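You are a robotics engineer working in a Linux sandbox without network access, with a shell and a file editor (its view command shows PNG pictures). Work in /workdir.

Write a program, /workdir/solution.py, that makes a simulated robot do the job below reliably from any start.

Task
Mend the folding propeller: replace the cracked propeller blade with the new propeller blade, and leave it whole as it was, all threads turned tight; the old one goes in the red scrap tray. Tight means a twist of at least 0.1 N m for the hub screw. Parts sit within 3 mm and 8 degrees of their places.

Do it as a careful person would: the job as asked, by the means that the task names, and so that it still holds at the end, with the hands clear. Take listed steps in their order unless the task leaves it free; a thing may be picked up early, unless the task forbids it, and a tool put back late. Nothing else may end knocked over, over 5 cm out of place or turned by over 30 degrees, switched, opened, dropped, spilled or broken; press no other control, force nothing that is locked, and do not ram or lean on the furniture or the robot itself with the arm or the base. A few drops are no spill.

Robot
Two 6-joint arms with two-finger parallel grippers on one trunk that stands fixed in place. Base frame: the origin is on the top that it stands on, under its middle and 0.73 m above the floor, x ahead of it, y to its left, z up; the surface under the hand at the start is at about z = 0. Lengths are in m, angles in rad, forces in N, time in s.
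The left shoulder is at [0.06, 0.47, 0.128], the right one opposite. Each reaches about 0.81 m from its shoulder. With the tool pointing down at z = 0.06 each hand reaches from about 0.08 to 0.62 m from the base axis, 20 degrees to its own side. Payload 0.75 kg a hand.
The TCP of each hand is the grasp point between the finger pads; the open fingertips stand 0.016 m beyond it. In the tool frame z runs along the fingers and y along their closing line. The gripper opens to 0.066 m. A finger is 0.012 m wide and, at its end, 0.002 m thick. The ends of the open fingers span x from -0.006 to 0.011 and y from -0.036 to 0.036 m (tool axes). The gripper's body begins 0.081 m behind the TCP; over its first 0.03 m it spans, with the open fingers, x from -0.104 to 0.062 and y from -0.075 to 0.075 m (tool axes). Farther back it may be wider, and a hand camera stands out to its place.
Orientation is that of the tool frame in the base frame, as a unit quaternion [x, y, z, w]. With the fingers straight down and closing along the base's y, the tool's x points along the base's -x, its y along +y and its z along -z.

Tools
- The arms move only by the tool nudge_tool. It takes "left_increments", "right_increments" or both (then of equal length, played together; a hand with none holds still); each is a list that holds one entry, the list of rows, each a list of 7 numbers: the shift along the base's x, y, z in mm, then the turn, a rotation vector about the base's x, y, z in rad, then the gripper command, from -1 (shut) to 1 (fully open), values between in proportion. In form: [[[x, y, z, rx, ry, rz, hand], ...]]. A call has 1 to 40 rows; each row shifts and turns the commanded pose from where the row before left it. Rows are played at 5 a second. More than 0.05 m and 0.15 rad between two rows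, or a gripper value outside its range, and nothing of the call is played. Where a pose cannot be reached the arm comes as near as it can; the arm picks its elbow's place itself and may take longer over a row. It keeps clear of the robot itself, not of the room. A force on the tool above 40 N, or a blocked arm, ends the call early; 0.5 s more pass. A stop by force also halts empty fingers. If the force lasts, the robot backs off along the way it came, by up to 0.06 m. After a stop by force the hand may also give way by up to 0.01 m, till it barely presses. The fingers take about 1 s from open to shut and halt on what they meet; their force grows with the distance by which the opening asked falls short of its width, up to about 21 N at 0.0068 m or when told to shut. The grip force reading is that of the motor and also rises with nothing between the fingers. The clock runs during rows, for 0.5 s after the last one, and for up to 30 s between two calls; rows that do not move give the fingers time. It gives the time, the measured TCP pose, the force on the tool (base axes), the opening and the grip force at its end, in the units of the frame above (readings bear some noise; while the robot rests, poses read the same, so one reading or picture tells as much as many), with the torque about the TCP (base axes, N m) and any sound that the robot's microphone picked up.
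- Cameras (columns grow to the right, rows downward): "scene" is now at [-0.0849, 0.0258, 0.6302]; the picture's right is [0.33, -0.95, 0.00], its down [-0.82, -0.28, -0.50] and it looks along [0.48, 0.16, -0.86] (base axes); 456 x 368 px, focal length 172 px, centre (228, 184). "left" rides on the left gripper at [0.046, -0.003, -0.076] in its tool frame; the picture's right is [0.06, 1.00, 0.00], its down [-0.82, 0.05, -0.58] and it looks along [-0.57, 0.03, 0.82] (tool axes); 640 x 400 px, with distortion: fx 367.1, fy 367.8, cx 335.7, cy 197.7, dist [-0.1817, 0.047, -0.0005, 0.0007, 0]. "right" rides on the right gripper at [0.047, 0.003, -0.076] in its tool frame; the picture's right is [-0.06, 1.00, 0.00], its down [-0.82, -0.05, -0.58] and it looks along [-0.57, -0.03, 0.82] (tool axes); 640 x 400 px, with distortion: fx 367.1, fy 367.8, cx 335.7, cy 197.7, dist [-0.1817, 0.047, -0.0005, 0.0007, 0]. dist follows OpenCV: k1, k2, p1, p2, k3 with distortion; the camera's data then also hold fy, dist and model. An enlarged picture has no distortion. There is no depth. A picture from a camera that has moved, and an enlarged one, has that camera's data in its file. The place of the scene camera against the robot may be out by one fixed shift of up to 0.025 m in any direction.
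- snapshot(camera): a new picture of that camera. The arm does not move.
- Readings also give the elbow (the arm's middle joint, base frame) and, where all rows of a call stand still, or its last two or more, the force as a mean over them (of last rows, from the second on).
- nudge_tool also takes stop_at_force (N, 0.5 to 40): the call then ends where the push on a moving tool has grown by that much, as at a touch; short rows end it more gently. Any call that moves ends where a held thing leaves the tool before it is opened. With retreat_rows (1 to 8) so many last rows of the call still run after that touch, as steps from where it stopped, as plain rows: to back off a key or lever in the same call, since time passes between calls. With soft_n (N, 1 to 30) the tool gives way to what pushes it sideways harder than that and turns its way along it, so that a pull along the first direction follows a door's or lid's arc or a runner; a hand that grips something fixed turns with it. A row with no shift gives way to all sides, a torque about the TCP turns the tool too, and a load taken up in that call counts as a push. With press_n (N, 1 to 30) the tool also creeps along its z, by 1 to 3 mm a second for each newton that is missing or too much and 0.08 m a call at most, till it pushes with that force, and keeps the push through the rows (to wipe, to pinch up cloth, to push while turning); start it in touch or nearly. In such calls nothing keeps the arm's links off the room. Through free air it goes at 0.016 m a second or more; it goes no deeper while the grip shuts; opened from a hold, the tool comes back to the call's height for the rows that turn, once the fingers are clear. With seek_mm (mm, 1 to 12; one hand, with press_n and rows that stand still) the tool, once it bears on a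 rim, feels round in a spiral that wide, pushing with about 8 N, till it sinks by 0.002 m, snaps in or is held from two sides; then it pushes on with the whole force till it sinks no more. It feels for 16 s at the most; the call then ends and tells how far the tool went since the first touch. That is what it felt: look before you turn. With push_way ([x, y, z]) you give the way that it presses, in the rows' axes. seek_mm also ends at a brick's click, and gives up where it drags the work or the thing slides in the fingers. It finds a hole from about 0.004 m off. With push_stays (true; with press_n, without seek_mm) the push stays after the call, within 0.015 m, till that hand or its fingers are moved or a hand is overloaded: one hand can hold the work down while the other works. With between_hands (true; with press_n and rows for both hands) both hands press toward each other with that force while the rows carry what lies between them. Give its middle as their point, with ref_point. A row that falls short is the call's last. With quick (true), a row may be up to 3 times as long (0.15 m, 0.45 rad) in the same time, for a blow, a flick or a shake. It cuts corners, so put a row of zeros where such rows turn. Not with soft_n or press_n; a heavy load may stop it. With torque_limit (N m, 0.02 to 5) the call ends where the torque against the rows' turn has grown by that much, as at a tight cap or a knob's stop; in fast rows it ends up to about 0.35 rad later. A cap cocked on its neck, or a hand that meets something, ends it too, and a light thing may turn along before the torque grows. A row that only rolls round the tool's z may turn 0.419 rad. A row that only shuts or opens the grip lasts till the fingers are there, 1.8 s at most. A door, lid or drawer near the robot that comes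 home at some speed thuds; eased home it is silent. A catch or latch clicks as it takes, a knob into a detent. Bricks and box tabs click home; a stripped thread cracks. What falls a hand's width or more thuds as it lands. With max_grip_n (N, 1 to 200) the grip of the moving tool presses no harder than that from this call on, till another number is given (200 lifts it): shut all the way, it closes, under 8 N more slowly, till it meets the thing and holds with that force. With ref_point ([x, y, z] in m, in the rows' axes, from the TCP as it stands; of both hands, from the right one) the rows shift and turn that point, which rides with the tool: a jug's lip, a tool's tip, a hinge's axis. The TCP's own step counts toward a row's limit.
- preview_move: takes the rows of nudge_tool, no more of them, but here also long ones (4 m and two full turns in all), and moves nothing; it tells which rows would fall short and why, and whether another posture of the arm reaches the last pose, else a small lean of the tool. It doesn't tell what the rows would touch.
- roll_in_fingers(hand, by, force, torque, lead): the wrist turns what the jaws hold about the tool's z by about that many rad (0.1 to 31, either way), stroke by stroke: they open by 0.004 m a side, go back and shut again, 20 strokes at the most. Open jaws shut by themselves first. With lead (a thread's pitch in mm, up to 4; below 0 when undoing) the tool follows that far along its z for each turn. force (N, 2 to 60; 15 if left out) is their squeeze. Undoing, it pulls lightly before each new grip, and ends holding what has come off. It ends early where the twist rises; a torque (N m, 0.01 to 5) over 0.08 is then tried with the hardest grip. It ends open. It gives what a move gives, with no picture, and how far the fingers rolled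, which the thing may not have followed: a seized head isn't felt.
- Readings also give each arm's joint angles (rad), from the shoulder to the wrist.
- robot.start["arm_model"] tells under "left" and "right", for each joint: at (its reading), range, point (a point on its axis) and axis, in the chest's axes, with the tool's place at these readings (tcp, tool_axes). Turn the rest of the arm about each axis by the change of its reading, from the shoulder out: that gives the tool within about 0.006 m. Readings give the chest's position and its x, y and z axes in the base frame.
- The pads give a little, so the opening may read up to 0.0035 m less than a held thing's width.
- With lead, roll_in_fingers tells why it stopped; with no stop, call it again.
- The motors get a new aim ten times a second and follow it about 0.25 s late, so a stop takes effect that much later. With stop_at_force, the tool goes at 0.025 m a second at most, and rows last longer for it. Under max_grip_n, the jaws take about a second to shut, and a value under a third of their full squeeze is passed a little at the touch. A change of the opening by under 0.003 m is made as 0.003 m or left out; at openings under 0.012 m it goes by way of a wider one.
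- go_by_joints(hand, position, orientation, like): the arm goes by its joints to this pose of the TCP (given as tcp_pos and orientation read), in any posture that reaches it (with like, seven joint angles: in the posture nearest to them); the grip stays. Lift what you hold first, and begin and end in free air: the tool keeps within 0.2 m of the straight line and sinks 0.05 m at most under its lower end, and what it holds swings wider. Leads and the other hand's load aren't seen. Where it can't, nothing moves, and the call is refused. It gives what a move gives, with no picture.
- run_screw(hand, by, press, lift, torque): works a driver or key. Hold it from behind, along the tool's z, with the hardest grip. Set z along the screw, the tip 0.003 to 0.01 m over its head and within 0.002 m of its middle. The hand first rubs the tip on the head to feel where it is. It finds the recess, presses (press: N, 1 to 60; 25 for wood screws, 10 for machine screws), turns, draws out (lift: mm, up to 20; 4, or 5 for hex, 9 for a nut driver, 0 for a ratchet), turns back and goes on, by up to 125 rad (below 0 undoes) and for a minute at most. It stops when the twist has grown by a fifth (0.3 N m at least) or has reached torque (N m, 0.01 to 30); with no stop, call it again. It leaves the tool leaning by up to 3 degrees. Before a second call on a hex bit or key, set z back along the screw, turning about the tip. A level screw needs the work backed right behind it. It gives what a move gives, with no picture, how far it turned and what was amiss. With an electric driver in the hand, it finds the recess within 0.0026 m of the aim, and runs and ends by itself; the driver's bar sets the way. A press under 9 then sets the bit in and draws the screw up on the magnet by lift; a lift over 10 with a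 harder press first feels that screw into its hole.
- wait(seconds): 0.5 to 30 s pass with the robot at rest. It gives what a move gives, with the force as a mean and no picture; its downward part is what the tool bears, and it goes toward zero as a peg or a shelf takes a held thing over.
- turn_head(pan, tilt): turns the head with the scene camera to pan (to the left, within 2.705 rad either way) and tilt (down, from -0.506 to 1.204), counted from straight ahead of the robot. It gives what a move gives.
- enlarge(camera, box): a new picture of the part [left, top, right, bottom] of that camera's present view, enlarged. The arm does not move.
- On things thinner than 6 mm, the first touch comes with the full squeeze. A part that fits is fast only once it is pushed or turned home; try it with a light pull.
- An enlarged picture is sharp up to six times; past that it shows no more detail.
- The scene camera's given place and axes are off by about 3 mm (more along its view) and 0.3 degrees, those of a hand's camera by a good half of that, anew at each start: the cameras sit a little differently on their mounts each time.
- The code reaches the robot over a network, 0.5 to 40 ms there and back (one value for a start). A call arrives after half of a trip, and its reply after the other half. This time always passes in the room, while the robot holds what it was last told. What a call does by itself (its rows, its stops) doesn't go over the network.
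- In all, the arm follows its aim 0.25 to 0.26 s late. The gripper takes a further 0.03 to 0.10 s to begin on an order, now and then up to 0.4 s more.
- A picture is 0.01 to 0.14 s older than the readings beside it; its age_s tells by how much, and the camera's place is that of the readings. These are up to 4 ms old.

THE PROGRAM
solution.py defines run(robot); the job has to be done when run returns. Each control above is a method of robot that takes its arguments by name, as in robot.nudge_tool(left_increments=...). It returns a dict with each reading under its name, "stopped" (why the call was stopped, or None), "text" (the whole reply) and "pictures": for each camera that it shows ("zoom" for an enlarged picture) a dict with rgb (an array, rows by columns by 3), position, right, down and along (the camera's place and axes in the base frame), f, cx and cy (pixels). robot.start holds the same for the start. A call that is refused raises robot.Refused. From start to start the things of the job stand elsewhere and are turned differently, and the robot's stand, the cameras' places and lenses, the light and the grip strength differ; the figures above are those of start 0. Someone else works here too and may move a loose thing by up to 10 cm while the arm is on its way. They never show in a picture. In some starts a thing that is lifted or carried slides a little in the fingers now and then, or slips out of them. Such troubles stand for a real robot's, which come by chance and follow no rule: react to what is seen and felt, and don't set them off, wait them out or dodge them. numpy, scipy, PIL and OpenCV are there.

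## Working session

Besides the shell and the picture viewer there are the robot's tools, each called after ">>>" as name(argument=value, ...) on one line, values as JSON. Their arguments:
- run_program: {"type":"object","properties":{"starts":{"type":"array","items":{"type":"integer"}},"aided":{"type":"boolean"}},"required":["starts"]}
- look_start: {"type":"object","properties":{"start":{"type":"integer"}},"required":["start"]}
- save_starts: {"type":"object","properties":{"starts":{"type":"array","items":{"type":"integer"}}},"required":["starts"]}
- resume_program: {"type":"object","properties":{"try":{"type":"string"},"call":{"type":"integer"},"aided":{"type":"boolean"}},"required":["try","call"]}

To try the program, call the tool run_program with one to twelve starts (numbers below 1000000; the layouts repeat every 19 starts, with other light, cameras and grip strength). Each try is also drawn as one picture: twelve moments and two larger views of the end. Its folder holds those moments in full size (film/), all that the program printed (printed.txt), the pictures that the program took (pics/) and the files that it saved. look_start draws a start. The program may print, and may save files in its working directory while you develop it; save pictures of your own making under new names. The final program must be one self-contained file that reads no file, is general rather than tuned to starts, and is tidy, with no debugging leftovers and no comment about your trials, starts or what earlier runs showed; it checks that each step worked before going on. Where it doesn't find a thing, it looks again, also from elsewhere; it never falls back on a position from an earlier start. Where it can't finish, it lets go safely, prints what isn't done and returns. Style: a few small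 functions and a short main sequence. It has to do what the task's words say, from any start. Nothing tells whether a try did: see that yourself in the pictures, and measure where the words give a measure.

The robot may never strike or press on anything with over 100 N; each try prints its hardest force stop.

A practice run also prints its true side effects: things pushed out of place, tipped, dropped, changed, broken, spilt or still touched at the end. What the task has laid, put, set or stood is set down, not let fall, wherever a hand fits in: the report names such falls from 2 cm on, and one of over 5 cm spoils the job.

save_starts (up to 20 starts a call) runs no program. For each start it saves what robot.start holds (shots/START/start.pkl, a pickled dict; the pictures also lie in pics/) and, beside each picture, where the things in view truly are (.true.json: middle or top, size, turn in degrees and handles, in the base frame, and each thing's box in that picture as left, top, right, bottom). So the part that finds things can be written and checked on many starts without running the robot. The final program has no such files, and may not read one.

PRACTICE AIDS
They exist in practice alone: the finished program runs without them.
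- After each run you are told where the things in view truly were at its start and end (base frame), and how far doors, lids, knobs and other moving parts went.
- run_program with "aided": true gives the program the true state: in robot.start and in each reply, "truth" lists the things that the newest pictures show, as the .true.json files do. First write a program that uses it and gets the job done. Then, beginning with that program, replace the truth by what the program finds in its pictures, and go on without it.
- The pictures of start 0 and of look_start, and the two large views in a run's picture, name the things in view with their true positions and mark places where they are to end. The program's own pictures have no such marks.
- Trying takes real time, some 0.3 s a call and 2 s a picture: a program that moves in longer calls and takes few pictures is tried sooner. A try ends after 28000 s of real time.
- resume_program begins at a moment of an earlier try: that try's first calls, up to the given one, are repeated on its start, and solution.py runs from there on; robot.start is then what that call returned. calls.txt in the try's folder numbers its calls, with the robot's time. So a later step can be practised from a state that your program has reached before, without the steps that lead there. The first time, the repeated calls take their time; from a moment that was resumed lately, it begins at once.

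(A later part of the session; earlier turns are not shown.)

>>> run_program(starts=[5,24,43,13,3,18,29], aided=true)

```text
start 5: the program ran to its end; ended at 170 s after 163 calls; force stops 0; side effects: none; picture: runs/088_start5/film.png
truly, at the start (base frame, m): propeller blade middle [0.305, 0.046, 0.067], turned 90.0 degrees; propeller blade middle [0.061, 0.144, 0.005], turned 33.0 degrees; hub plate middle [0.305, -0.05, 0.08], turned -90.0 degrees; spinner cap middle [0.305, -0.05, 0.094], turned -90.0 degrees; cracked propeller blade middle [0.305, -0.146, 0.067], turned -90.0 degrees; scrap top [0.42, 0.17, 0.004], turned -90.0 degrees; screw block middle [0.402, -0.201, 0.004], turned -113.0 degrees; red scrap tray middle [0.42, 0.17, 0.011], turned -90.0 degrees; cross screwdriver middle [0.134, -0.133, 0.015], turned 118.0 degrees; propeller leaflet middle [0.594, -0.029, 0.133], turned -90.0 degrees; camera lens middle [0.41, 0.405, 0.015], turned -90.0 degrees; lens cap middle [0.225, 0.405, 0.006], turned -90.0 degrees; gimbal yoke middle [0.57, -0.38, 0.033], turned -92.0 degrees; large silver thumb nut middle [0.225, 0.48, 0.007], turned -90.0 degrees
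truly, at the end (base frame, m): propeller blade middle [0.305, 0.046, 0.067], turned 90.0 degrees; propeller blade middle [0.07, 0.125, 0.002], turned 46.0 degrees; spinner cap middle [0.305, -0.05, 0.094], turned -90.0 degrees; cracked propeller blade middle [0.305, -0.146, 0.067], turned -90.0 degrees; scrap top [0.42, 0.17, 0.004], turned -90.0 degrees; lens cap middle [0.225, 0.405, 0.006], turned -90.0 degrees; camera lens middle [0.41, 0.405, 0.015], turned -90.0 degrees; large silver thumb nut middle [0.225, 0.48, 0.007], turned -90.0 degrees; screw block middle [0.402, -0.201, 0.004], turned -113.0 degrees; survey camera middle [0.41, 0.515, 0.022], turned -90.0 degrees; red scrap tray middle [0.42, 0.17, 0.011], turned -90.0 degrees; pan motor middle [0.225, 0.555, 0.01], turned -90.0 degrees; cross screwdriver middle [0.134, -0.133, 0.015], turned 118.0 degrees; gimbal yoke middle [0.57, -0.38, 0.033], turned -92.0 degrees; gimbal mounting plate middle [0.31, 0.68, 0.024], turned -90.0 degrees; propeller leaflet middle [0.594, -0.029, 0.133], turned -90.0 degrees

start 24: the program ran to its end; ended at 77 s after 83 calls; force stops 0; side effects: none; picture: runs/088_start24/film.png
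truly, at the start (base frame, m): propeller blade middle [0.305, 0.046, 0.067], turned 90.0 degrees; propeller blade middle [0.061, 0.144, 0.005], turned 33.0 degrees; hub plate middle [0.305, -0.05, 0.08], turned -90.0 degrees; spinner cap middle [0.305, -0.05, 0.094], turned -90.0 degrees; cracked propeller blade middle [0.305, -0.146, 0.067], turned -90.0 degrees; scrap top [0.42, 0.17, 0.004], turned -90.0 degrees; screw block middle [0.402, -0.201, 0.004], turned -113.0 degrees; cross screwdriver middle [0.134, -0.133, 0.015], turned 118.0 degrees; propeller leaflet middle [0.594, -0.029, 0.133], turned -90.0 degrees; red scrap tray middle [0.42, 0.17, 0.011], turned -90.0 degrees; gimbal yoke middle [0.57, -0.38, 0.033], turned -92.0 degrees; lens cap middle [0.225, 0.405, 0.006], turned -90.0 degrees
truly, at the end (base frame, m): propeller blade middle [0.305, 0.046, 0.067], turned 90.0 degrees; propeller blade middle [0.059, 0.143, 0.002], turned 29.0 degrees; spinner cap middle [0.305, -0.05, 0.094], turned -90.0 degrees; cracked propeller blade middle [0.305, -0.146, 0.067], turned -90.0 degrees; scrap top [0.42, 0.17, 0.004], turned -90.0 degrees; lens cap middle [0.225, 0.405, 0.006], turned -90.0 degrees; camera lens middle [0.41, 0.405, 0.015], turned -90.0 degrees; large silver thumb nut middle [0.225, 0.48, 0.007], turned -90.0 degrees; screw block middle [0.402, -0.201, 0.004], turned -113.0 degrees; survey camera middle [0.41, 0.515, 0.022], turned -90.0 degrees; red scrap tray middle [0.42, 0.17, 0.011], turned -90.0 degrees; pan motor middle [0.225, 0.555, 0.01], turned -90.0 degrees; cross screwdriver middle [0.134, -0.133, 0.015], turned 118.0 degrees; gimbal yoke middle [0.57, -0.38, 0.033], turned -92.0 degrees; gimbal mounting plate middle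 [0.31, 0.68, 0.024], turned -90.0 degrees; propeller leaflet middle [0.594, -0.029, 0.133], turned -90.0 degrees

start 43: the program ran to its end; ended at 337 s after 295 calls; force stops 4, the hardest at 50 N; side effects: none; picture: runs/088_start43/film.png
truly, at the start (base frame, m): propeller blade middle [0.305, 0.046, 0.067], turned 90.0 degrees; propeller blade middle [0.061, 0.144, 0.005], turned 33.0 degrees; hub plate middle [0.305, -0.05, 0.08], turned -90.0 degrees; spinner cap middle [0.305, -0.05, 0.094], turned -90.0 degrees; cracked propeller blade middle [0.305, -0.146, 0.067], turned -90.0 degrees; scrap top [0.42, 0.17, 0.004], turned -90.0 degrees; red scrap tray middle [0.42, 0.17, 0.011], turned -90.0 degrees; screw block middle [0.402, -0.201, 0.004], turned -113.0 degrees; cross screwdriver middle [0.134, -0.133, 0.015], turned 118.0 degrees; propeller leaflet middle [0.594, -0.029, 0.133], turned -90.0 degrees; camera lens middle [0.41, 0.405, 0.015], turned -90.0 degrees; lens cap middle [0.225, 0.405, 0.006], turned -90.0 degrees; gimbal yoke middle [0.57, -0.38, 0.033], turned -92.0 degrees; large silver thumb nut middle [0.225, 0.48, 0.007], turned -90.0 degrees; survey camera middle [0.41, 0.515, 0.022], turned -90.0 degrees
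truly, at the end (base frame, m): propeller blade middle [0.305, 0.046, 0.067], turned 90.0 degrees; propeller blade middle [0.073, 0.108, 0.002], turned 41.0 degrees; spinner cap middle [0.305, -0.05, 0.094], turned -90.0 degrees; cracked propeller blade middle [0.305, -0.146, 0.067], turned -90.0 degrees; scrap top [0.42, 0.17, 0.004], turned -90.0 degrees; lens cap middle [0.225, 0.405, 0.006], turned -90.0 degrees; camera lens middle [0.41, 0.405, 0.015], turned -90.0 degrees; large silver thumb nut middle [0.225, 0.48, 0.007], turned -90.0 degrees; screw block middle [0.402, -0.201, 0.004], turned -113.0 degrees; survey camera middle [0.41, 0.515, 0.022], turned -90.0 degrees; red scrap tray middle [0.42, 0.17, 0.011], turned -90.0 degrees; pan motor middle [0.225, 0.555, 0.01], turned -90.0 degrees; cross screwdriver middle [0.134, -0.133, 0.015], turned 118.0 degrees; gimbal yoke middle [0.57, -0.38, 0.033], turned -92.0 degrees; gimbal mounting plate middle [0.31, 0.68, 0.024], turned -90.0 degrees; propeller leaflet middle [0.594, -0.029, 0.133], turned -90.0 degrees

start 13: the program ran to its end; ended at 78 s after 76 calls; force stops 0; side effects: none; picture: runs/088_start13/film.png
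truly, at the start (base frame, m): propeller blade middle [0.355, -0.004, 0.067], turned 90.0 degrees; propeller blade middle [0.309, 0.201, 0.005], turned -4.0 degrees; hub plate middle [0.355, -0.1, 0.08], turned -90.0 degrees; spinner cap middle [0.355, -0.1, 0.094], turned -90.0 degrees; cracked propeller blade middle [0.355, -0.196, 0.067], turned -90.0 degrees; scrap top [0.47, 0.12, 0.004], turned -90.0 degrees; cross screwdriver middle [0.23, -0.281, 0.015], turned 114.0 degrees; screw block middle [0.485, -0.187, 0.004], turned -80.0 degrees; red scrap tray middle [0.47, 0.12, 0.011], turned -90.0 degrees; lens cap middle [0.275, 0.355, 0.006], turned -90.0 degrees; propeller leaflet middle [0.639, -0.095, 0.133], turned -91.0 degrees; camera lens middle [0.46, 0.355, 0.015], turned -90.0 degrees
truly, at the end (base frame, m): propeller blade middle [0.355, -0.004, 0.067], turned 90.0 degrees; propeller blade middle [0.305, 0.189, 0.002], turned 1.0 degrees; spinner cap middle [0.355, -0.1, 0.094], turned -90.0 degrees; cracked propeller blade middle [0.355, -0.196, 0.067], turned -90.0 degrees; scrap top [0.47, 0.12, 0.004], turned -90.0 degrees; lens cap middle [0.275, 0.355, 0.006], turned -90.0 degrees; cross screwdriver middle [0.23, -0.281, 0.015], turned 114.0 degrees; large silver thumb nut middle [0.275, 0.43, 0.007], turned -90.0 degrees; camera lens middle [0.46, 0.355, 0.015], turned -90.0 degrees; pan motor middle [0.275, 0.505, 0.01], turned -90.0 degrees; survey camera middle [0.46, 0.465, 0.022], turned -90.0 degrees; screw block middle [0.485, -0.187, 0.004], turned -80.0 degrees; red scrap tray middle [0.47, 0.12, 0.011], turned -90.0 degrees; gimbal mounting plate middle [0.36, 0.63, 0.024], turned -90.0 degrees; gimbal yoke middle [0.62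, -0.43, 0.033], turned -92.0 degrees; propeller leaflet middle [0.639, -0.095, 0.133], turned -91.0 degrees

start 3: the program ran to its end; ended at 536 s after 448 calls; force stops 4, the hardest at 49 N; side effects: none; picture: runs/088_start3/film.png
truly, at the start (base frame, m): propeller blade middle [0.255, 0.046, 0.067], turned 90.0 degrees; propeller blade middle [0.19, 0.233, 0.005], turned -125.0 degrees; hub plate middle [0.255, -0.05, 0.08], turned -90.0 degrees; spinner cap middle [0.255, -0.05, 0.094], turned -90.0 degrees; cracked propeller blade middle [0.255, -0.146, 0.067], turned -90.0 degrees; scrap top [0.347, 0.028, 0.004], turned -89.0 degrees; propeller leaflet middle [0.519, 0.016, 0.133], turned -92.0 degrees; red scrap tray middle [0.347, 0.028, 0.011], turned -89.0 degrees; screw block middle [0.347, -0.211, 0.004], turned -62.0 degrees; cross screwdriver middle [0.115, -0.156, 0.015], turned 61.0 degrees; camera lens middle [0.36, 0.405, 0.015], turned -90.0 degrees; gimbal yoke middle [0.52, -0.38, 0.033], turned -92.0 degrees; lens cap middle [0.175, 0.405, 0.006], turned -90.0 degrees
truly, at the end (base frame, m): propeller blade middle [0.255, 0.046, 0.067], turned 90.0 degrees; propeller blade middle [0.084, 0.254, 0.005], turned -138.0 degrees; hub plate middle [0.255, -0.05, 0.08], turned -90.0 degrees; spinner cap middle [0.255, -0.05, 0.094], turned -90.0 degrees; cracked propeller blade middle [0.255, -0.146, 0.067], turned -90.0 degrees; scrap top [0.347, 0.028, 0.004], turned -89.0 degrees; camera lens middle [0.36, 0.405, 0.015], turned -90.0 degrees; screw block middle [0.347, -0.211, 0.004], turned -62.0 degrees; lens cap middle [0.175, 0.405, 0.006], turned -90.0 degrees; survey camera middle [0.36,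 0.515, 0.022], turned -90.0 degrees; large silver thumb nut middle [0.175, 0.48, 0.007], turned -90.0 degrees; gimbal yoke middle [0.52, -0.38, 0.033], turned -92.0 degrees; cross screwdriver middle [0.115, -0.156, 0.015], turned 61.0 degrees; pan motor middle [0.175, 0.555, 0.01], turned -90.0 degrees; red scrap tray middle [0.347, 0.028, 0.011], turned -89.0 degrees; propeller leaflet middle [0.519, 0.016, 0.133], turned -92.0 degrees

start 18: the program ran to its end; ended at 120 s after 112 calls; force stops 1, the hardest at 47 N; side effects: none; picture: runs/088_start18/film.png
truly, at the start (base frame, m): propeller blade middle [0.305, -0.004, 0.067], turned 90.0 degrees; propeller blade middle [0.186, 0.161, 0.005], turned 144.0 degrees; hub plate middle [0.305, -0.1, 0.08], turned -90.0 degrees; spinner cap middle [0.305, -0.1, 0.094], turned -90.0 degrees; cracked propeller blade middle [0.305, -0.196, 0.067], turned -90.0 degrees; scrap top [0.42, 0.12, 0.004], turned -90.0 degrees; red scrap tray middle [0.42, 0.12, 0.011], turned -90.0 degrees; screw block middle [0.406, -0.13, 0.004], turned -117.0 degrees; propeller leaflet middle [0.594, -0.055, 0.133], turned -90.0 degrees; cross screwdriver middle [0.11, -0.225, 0.015], turned 91.0 degrees; camera lens middle [0.41, 0.355, 0.015], turned -90.0 degrees; lens cap middle [0.225, 0.355, 0.006], turned -90.0 degrees; gimbal yoke middle [0.57, -0.43, 0.033], turned -92.0 degrees; large silver thumb nut middle [0.225, 0.43, 0.007], turned -90.0 degrees
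truly, at the end (base frame, m): propeller blade middle [0.305, -0.004, 0.067], turned 90.0 degrees; propeller blade middle [0.178, 0.15, 0.002], turned 141.0 degrees; hub plate middle [0.305, -0.1, 0.08], turned -90.0 degrees; spinner cap middle [0.305, -0.1, 0.094], turned -90.0 degrees; cracked propeller blade middle [0.305, -0.196, 0.067], turned -90.0 degrees; scrap top [0.42, 0.12, 0.004], turned -90.0 degrees; lens cap middle [0.225, 0.355, 0.006], turned -90.0 degrees; camera lens middle [0.41, 0.355, 0.015], turned -90.0 degrees; large silver thumb nut middle [0.225, 0.43, 0.007], turned -90.0 degrees; survey camera middle [0.41, 0.465, 0.022], turned -90.0 degrees; pan motor middle [0.225, 0.505, 0.01], turned -90.0 degrees; cross screwdriver middle [0.11, -0.225, 0.015], turned 91.0 degrees; screw block middle [0.406, -0.13, 0.004], turned -117.0 degrees; red scrap tray middle [0.42, 0.12, 0.011], turned -90.0 degrees; gimbal yoke middle [0.57, -0.43, 0.033], turned -92.0 degrees; gimbal mounting plate middle [0.31, 0.63, 0.024], turned -90.0 degrees
CRASH Failure('the new blade was not found')

start 29: the program ran to its end; ended at 101 s after 101 calls; force stops 1, the hardest at 40 N; side effects: none; picture: runs/088_start29/film.png
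truly, at the start (base frame, m): propeller blade middle [0.305, -0.004, 0.067], turned 90.0 degrees; propeller blade middle [0.228, 0.184, 0.005], turned 71.0 degrees; hub plate middle [0.305, -0.1, 0.08], turned -90.0 degrees; spinner cap middle [0.305, -0.1, 0.094], turned -90.0 degrees; cracked propeller blade middle [0.305, -0.196, 0.067], turned -90.0 degrees; scrap top [0.42, 0.12, 0.004], turned -90.0 degrees; red scrap tray middle [0.42, 0.12, 0.011], turned -90.0 degrees; screw block middle [0.4, -0.156, 0.004], turned -108.0 degrees; propeller leaflet middle [0.583, -0.066, 0.133], turned -89.0 degrees; cross screwdriver middle [0.143, -0.237, 0.015], turned 109.0 degrees; gimbal yoke middle [0.57, -0.43, 0.033], turned -92.0 degrees; camera lens middle [0.41, 0.355, 0.015], turned -90.0 degrees; lens cap middle [0.225, 0.355, 0.006], turned -90.0 degrees
truly, at the end (base frame, m): propeller blade middle [0.305, -0.004, 0.067], turned 90.0 degrees; propeller blade middle [0.236, 0.172, 0.002], turned 64.0 degrees; hub plate middle [0.305, -0.1, 0.08], turned -90.0 degrees; spinner cap middle [0.305, -0.1, 0.094], turned -90.0 degrees; cracked propeller blade middle [0.305, -0.196, 0.067], turned -90.0 degrees; scrap top [0.42, 0.12, 0.004], turned -90.0 degrees; lens cap middle [0.225, 0.355, 0.006], turned -90.0 degrees; camera lens middle [0.41, 0.355, 0.015], turned -90.0 degrees; large silver thumb nut middle [0.225, 0.43, 0.007], turned -90.0 degrees; survey camera middle [0.41, 0.465, 0.022], turned -90.0 degrees; cross screwdriver middle [0.143, -0.237, 0.015], turned 109.0 degrees; pan motor middle [0.225, 0.505, 0.01], turned -90.0 degrees; screw block middle [0.4, -0.156, 0.004], turned -108.0 degrees; red scrap tray middle [0.42, 0.12, 0.011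], turned -90.0 degrees; gimbal yoke middle [0.57, -0.43, 0.033], turned -92.0 degrees; gimbal mounting plate middle [0.31, 0.63, 0.024], turned -90.0 degrees
```

```bash
cd /workdir && ls && grep -E 'TRIAL|FLIP' runs/088_start*/log.txt | cut -c1-260
```

```text
core.py
core_v1.py
dev.py
drv.py
e.py
e_drv.py
e_fing.py
e_full.py
fin
job.py
job_v1.py
job_v2.py
layouts.pkl
lg
lib0.py
lib1.py
lib2.py
mk
models.py
pics
runs
shots
solution.py
start0
t1.py
t2.py
t3.py
tools
runs/088_start13/log.txt:TRIAL x135 p0.25 f1 d-5 r0.00 | z 0.3 F7 -> z 5.1 F13 gap 8.4 (22.0) 0.3 [(25, 83)]
runs/088_start13/log.txt:FLIPPED
runs/088_start18/log.txt:TRIAL x135 p0.25 f1 d-5 r0.08 | z 1.2 F16 -> z 0.3 F14 gap 19.8 (22.0) 19.8 [(31, 2)]
runs/088_start18/log.txt:TRIAL x146 p0.00 f1 d-5 r0.08 | z 1.7 F2 -> z 5.1 F13 gap 5.6 (18.5) 0.2 [(21, 90)]
runs/088_start18/log.txt:    if trial(b,rng.choice([23,135,135,146,146]),rng.choice([0,.25,.25,.45]),rng.choice([-3,-5]),rng.choice([-.08,0,.08]),rng.choice([0,np.pi])): print('FLIPPED');break
runs/088_start24/log.txt:TRIAL x135 p0.25 f0 d-3 r-0.08 | z 2.9 F20 -> z 3.5 F18 gap 10.8 (22.0) 0.2 [(25, 79)]
runs/088_start24/log.txt:FLIPPED
runs/088_start29/log.txt:TRIAL x146 p0.25 f1 d-5 r0.00 | z -0.1 F11 -> z 2.6 F20 gap 9.1 (18.5) 0.0 [(5, 0)]
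runs/088_start29/log.txt:TRIAL x135 p0.00 f0 d-5 r0.08 | z 2.1 F16 -> z 5.4 F18 gap 12.5 (22.0) 0.3 [(23, 87)]
runs/088_start29/log.txt:FLIPPED
runs/088_start3/log.txt:TRIAL x146 p0.00 f0 d-5 r-0.08 | z 1.6 F16 -> z 0.4 F6 gap 0.0 (18.5) 0.0 [(5, 0)]
runs/088_start3/log.txt:TRIAL x146 p0.45 f1 d-3 r-0.08 | z -0.3 F12 -> z 0.1 F7 gap 0.0 (18.5) 0.0 [(5, 0)]
runs/088_start3/log.txt:TRIAL x146 p0.45 f1 d-5 r-0.08 | z -0.5 F17 -> z -0.1 F7 gap 0.0 (18.5) 0.0 [(5, 0)]
runs/088_start3/log.txt:TRIAL x146 p0.45 f1 d-3 r0.00 | z -2.1 F2 -> z 0.0 F6 gap 0.0 (18.5) 0.0 [(5, 0)]
runs/088_start3/log.txt:TRIAL x23 p0.00 f1 d-5 r0.00 | z 0.2 F-0 -> z 0.2 F0 gap 23.6 (21.0) 23.6 [(31, 2)]
runs/088_start3/log.txt:TRIAL x135 p0.45 f1 d-3 r-0.08 | z -0.5 F16 -> z 1.1 F6 gap 0.0 (22.0) 0.0 [(5, 0)]
runs/088_start3/log.txt:TRIAL x135 p0.45 f1 d-3 r0.00 | z -1.7 F5 -> z -1.9 F2 gap 19.8 (22.0) 19.8 [(33, 1)]
runs/088_start3/log.txt:TRIAL x23 p0.00 f0 d-3 r-0.08 | z 1.4 F24 -> z 1.2 F14 gap 19.8 (21.0) 19.8 [(29, 0)]
runs/088_start3/log.txt:TRIAL x135 p0.45 f1 d-3 r0.00 | z -2.2 F4 -> z -1.8 F2 gap 19.8 (22.0) 19.8 [(31, 0)]
runs/088_start3/log.txt:TRIAL x23 p0.00 f0 d-5 r0.08 | z 1.1 F5 -> z 1.0 F-1 gap 20.1 (21.0) 20.1 [(30, 1)]
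runs/088_start3/log.txt:TRIAL x135 p0.45 f1 d-5 r-0.08 | z -0.8 F21 -> z 1.0 F17 gap 9.9 (22.0) 0.0 [(5, 0)]
runs/088_start3/log.txt:TRIAL x23 p0.00 f1 d-3 r0.00 | z -0.3 F17 -> z -0.3 F16 gap 24.7 (21.0) 24.7 [(32, 2)]
runs/088_start3/log.txt:TRIAL x23 p0.25 f1 d-3 r0.00 | z 0.0 F0 -> z 1.1 F9 gap 21.3 (21.0) 4.9 [(29, 67)]
runs/088_start3/log.txt:TRIAL x23 p0.45 f1 d-5 r0.00 | z 7.0 F-8 -> z 7.7 F-3 gap 0.0 (21.0) 0.0 [(5, 0)]
runs/088_start43/log.txt:TRIAL x146 p0.25 f0 d-3 r-0.08 | z 2.4 F17 -> z 2.8 F16 gap 0.0 (18.5) 0.0 [(5, 0)]
runs/088_start43/log.txt:TRIAL x135 p0.25 f0 d-5 r0.00 | z 1.0 F21 -> z 3.6 F8 gap 0.0 (22.0) 0.0 [(5, 0)]
runs/088_start43/log.txt:TRIAL x135 p0.45 f0 d-5 r0.08 | z 0.2 F18 -> z 1.7 F14 gap 0.0 (22.0) 0.0 [(5, 0)]
runs/088_start43/log.txt:TRIAL x146 p0.45 f0 d-5 r0.00 | z -0.9 F16 -> z 1.4 F15 gap 0.0 (18.5) 0.0 [(5, 0)]
runs/088_start43/log.txt:TRIAL x135 p0.45 f0 d-5 r-0.08 | z 1.4 F22 -> z 2.8 F4 gap 0.0 (22.0) 0.0 [(5, 0)]
runs/088_start43/log.txt:TRIAL x146 p0.25 f0 d-3 r0.08 | z 1.2 F11 -> z 3.3 F14 gap 8.7 (18.5) 0.8 [(28, 89)]
runs/088_start43/log.txt:TRIAL x135 p0.25 f0 d-5 r-0.08 | z 2.6 F24 -> z 4.1 F2 gap 0.0 (22.0) 0.0 [(5, 0)]
runs/088_start43/log.txt:TRIAL x135 p0.25 f0 d-5 r-0.08 | z 2.9 F27 -> z 4.3 F4 gap 0.0 (22.0) 0.0 [(5, 0)]
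runs/088_start43/log.txt:TRIAL x135 p0.25 f0 d-3 r-0.08 | z 2.9 F18 -> z 2.3 F18 gap 14.0 (22.0) 0.3 [(21, 80)]
runs/088_start43/log.txt:FLIPPED
runs/088_start5/log.txt:TRIAL x135 p0.25 f0 d-5 r0.08 | z 0.7 F14 -> z 2.3 F15 gap 0.0 (22.0) 0.0 [(5, 0)]
runs/088_start5/log.txt:TRIAL x135 p0.25 f0 d-3 r0.08 | z 0.5 F12 -> z 3.8 F14 gap 10.1 (22.0) 1.2 [(29, 92)]
runs/088_start5/log.txt:TRIAL x135 p0.45 f0 d-5 r0.08 | z -0.7 F14 -> z 1.1 F13 gap 0.0 (22.0) 0.0 [(5, 0)]
runs/088_start5/log.txt:TRIAL x135 p0.25 f0 d-5 r0.00 | z -0.3 F13 -> z 0.5 F7 gap 1.6 (22.0) 1.6 [(42, 83)]
runs/088_start5/log.txt:FLIPPED
```

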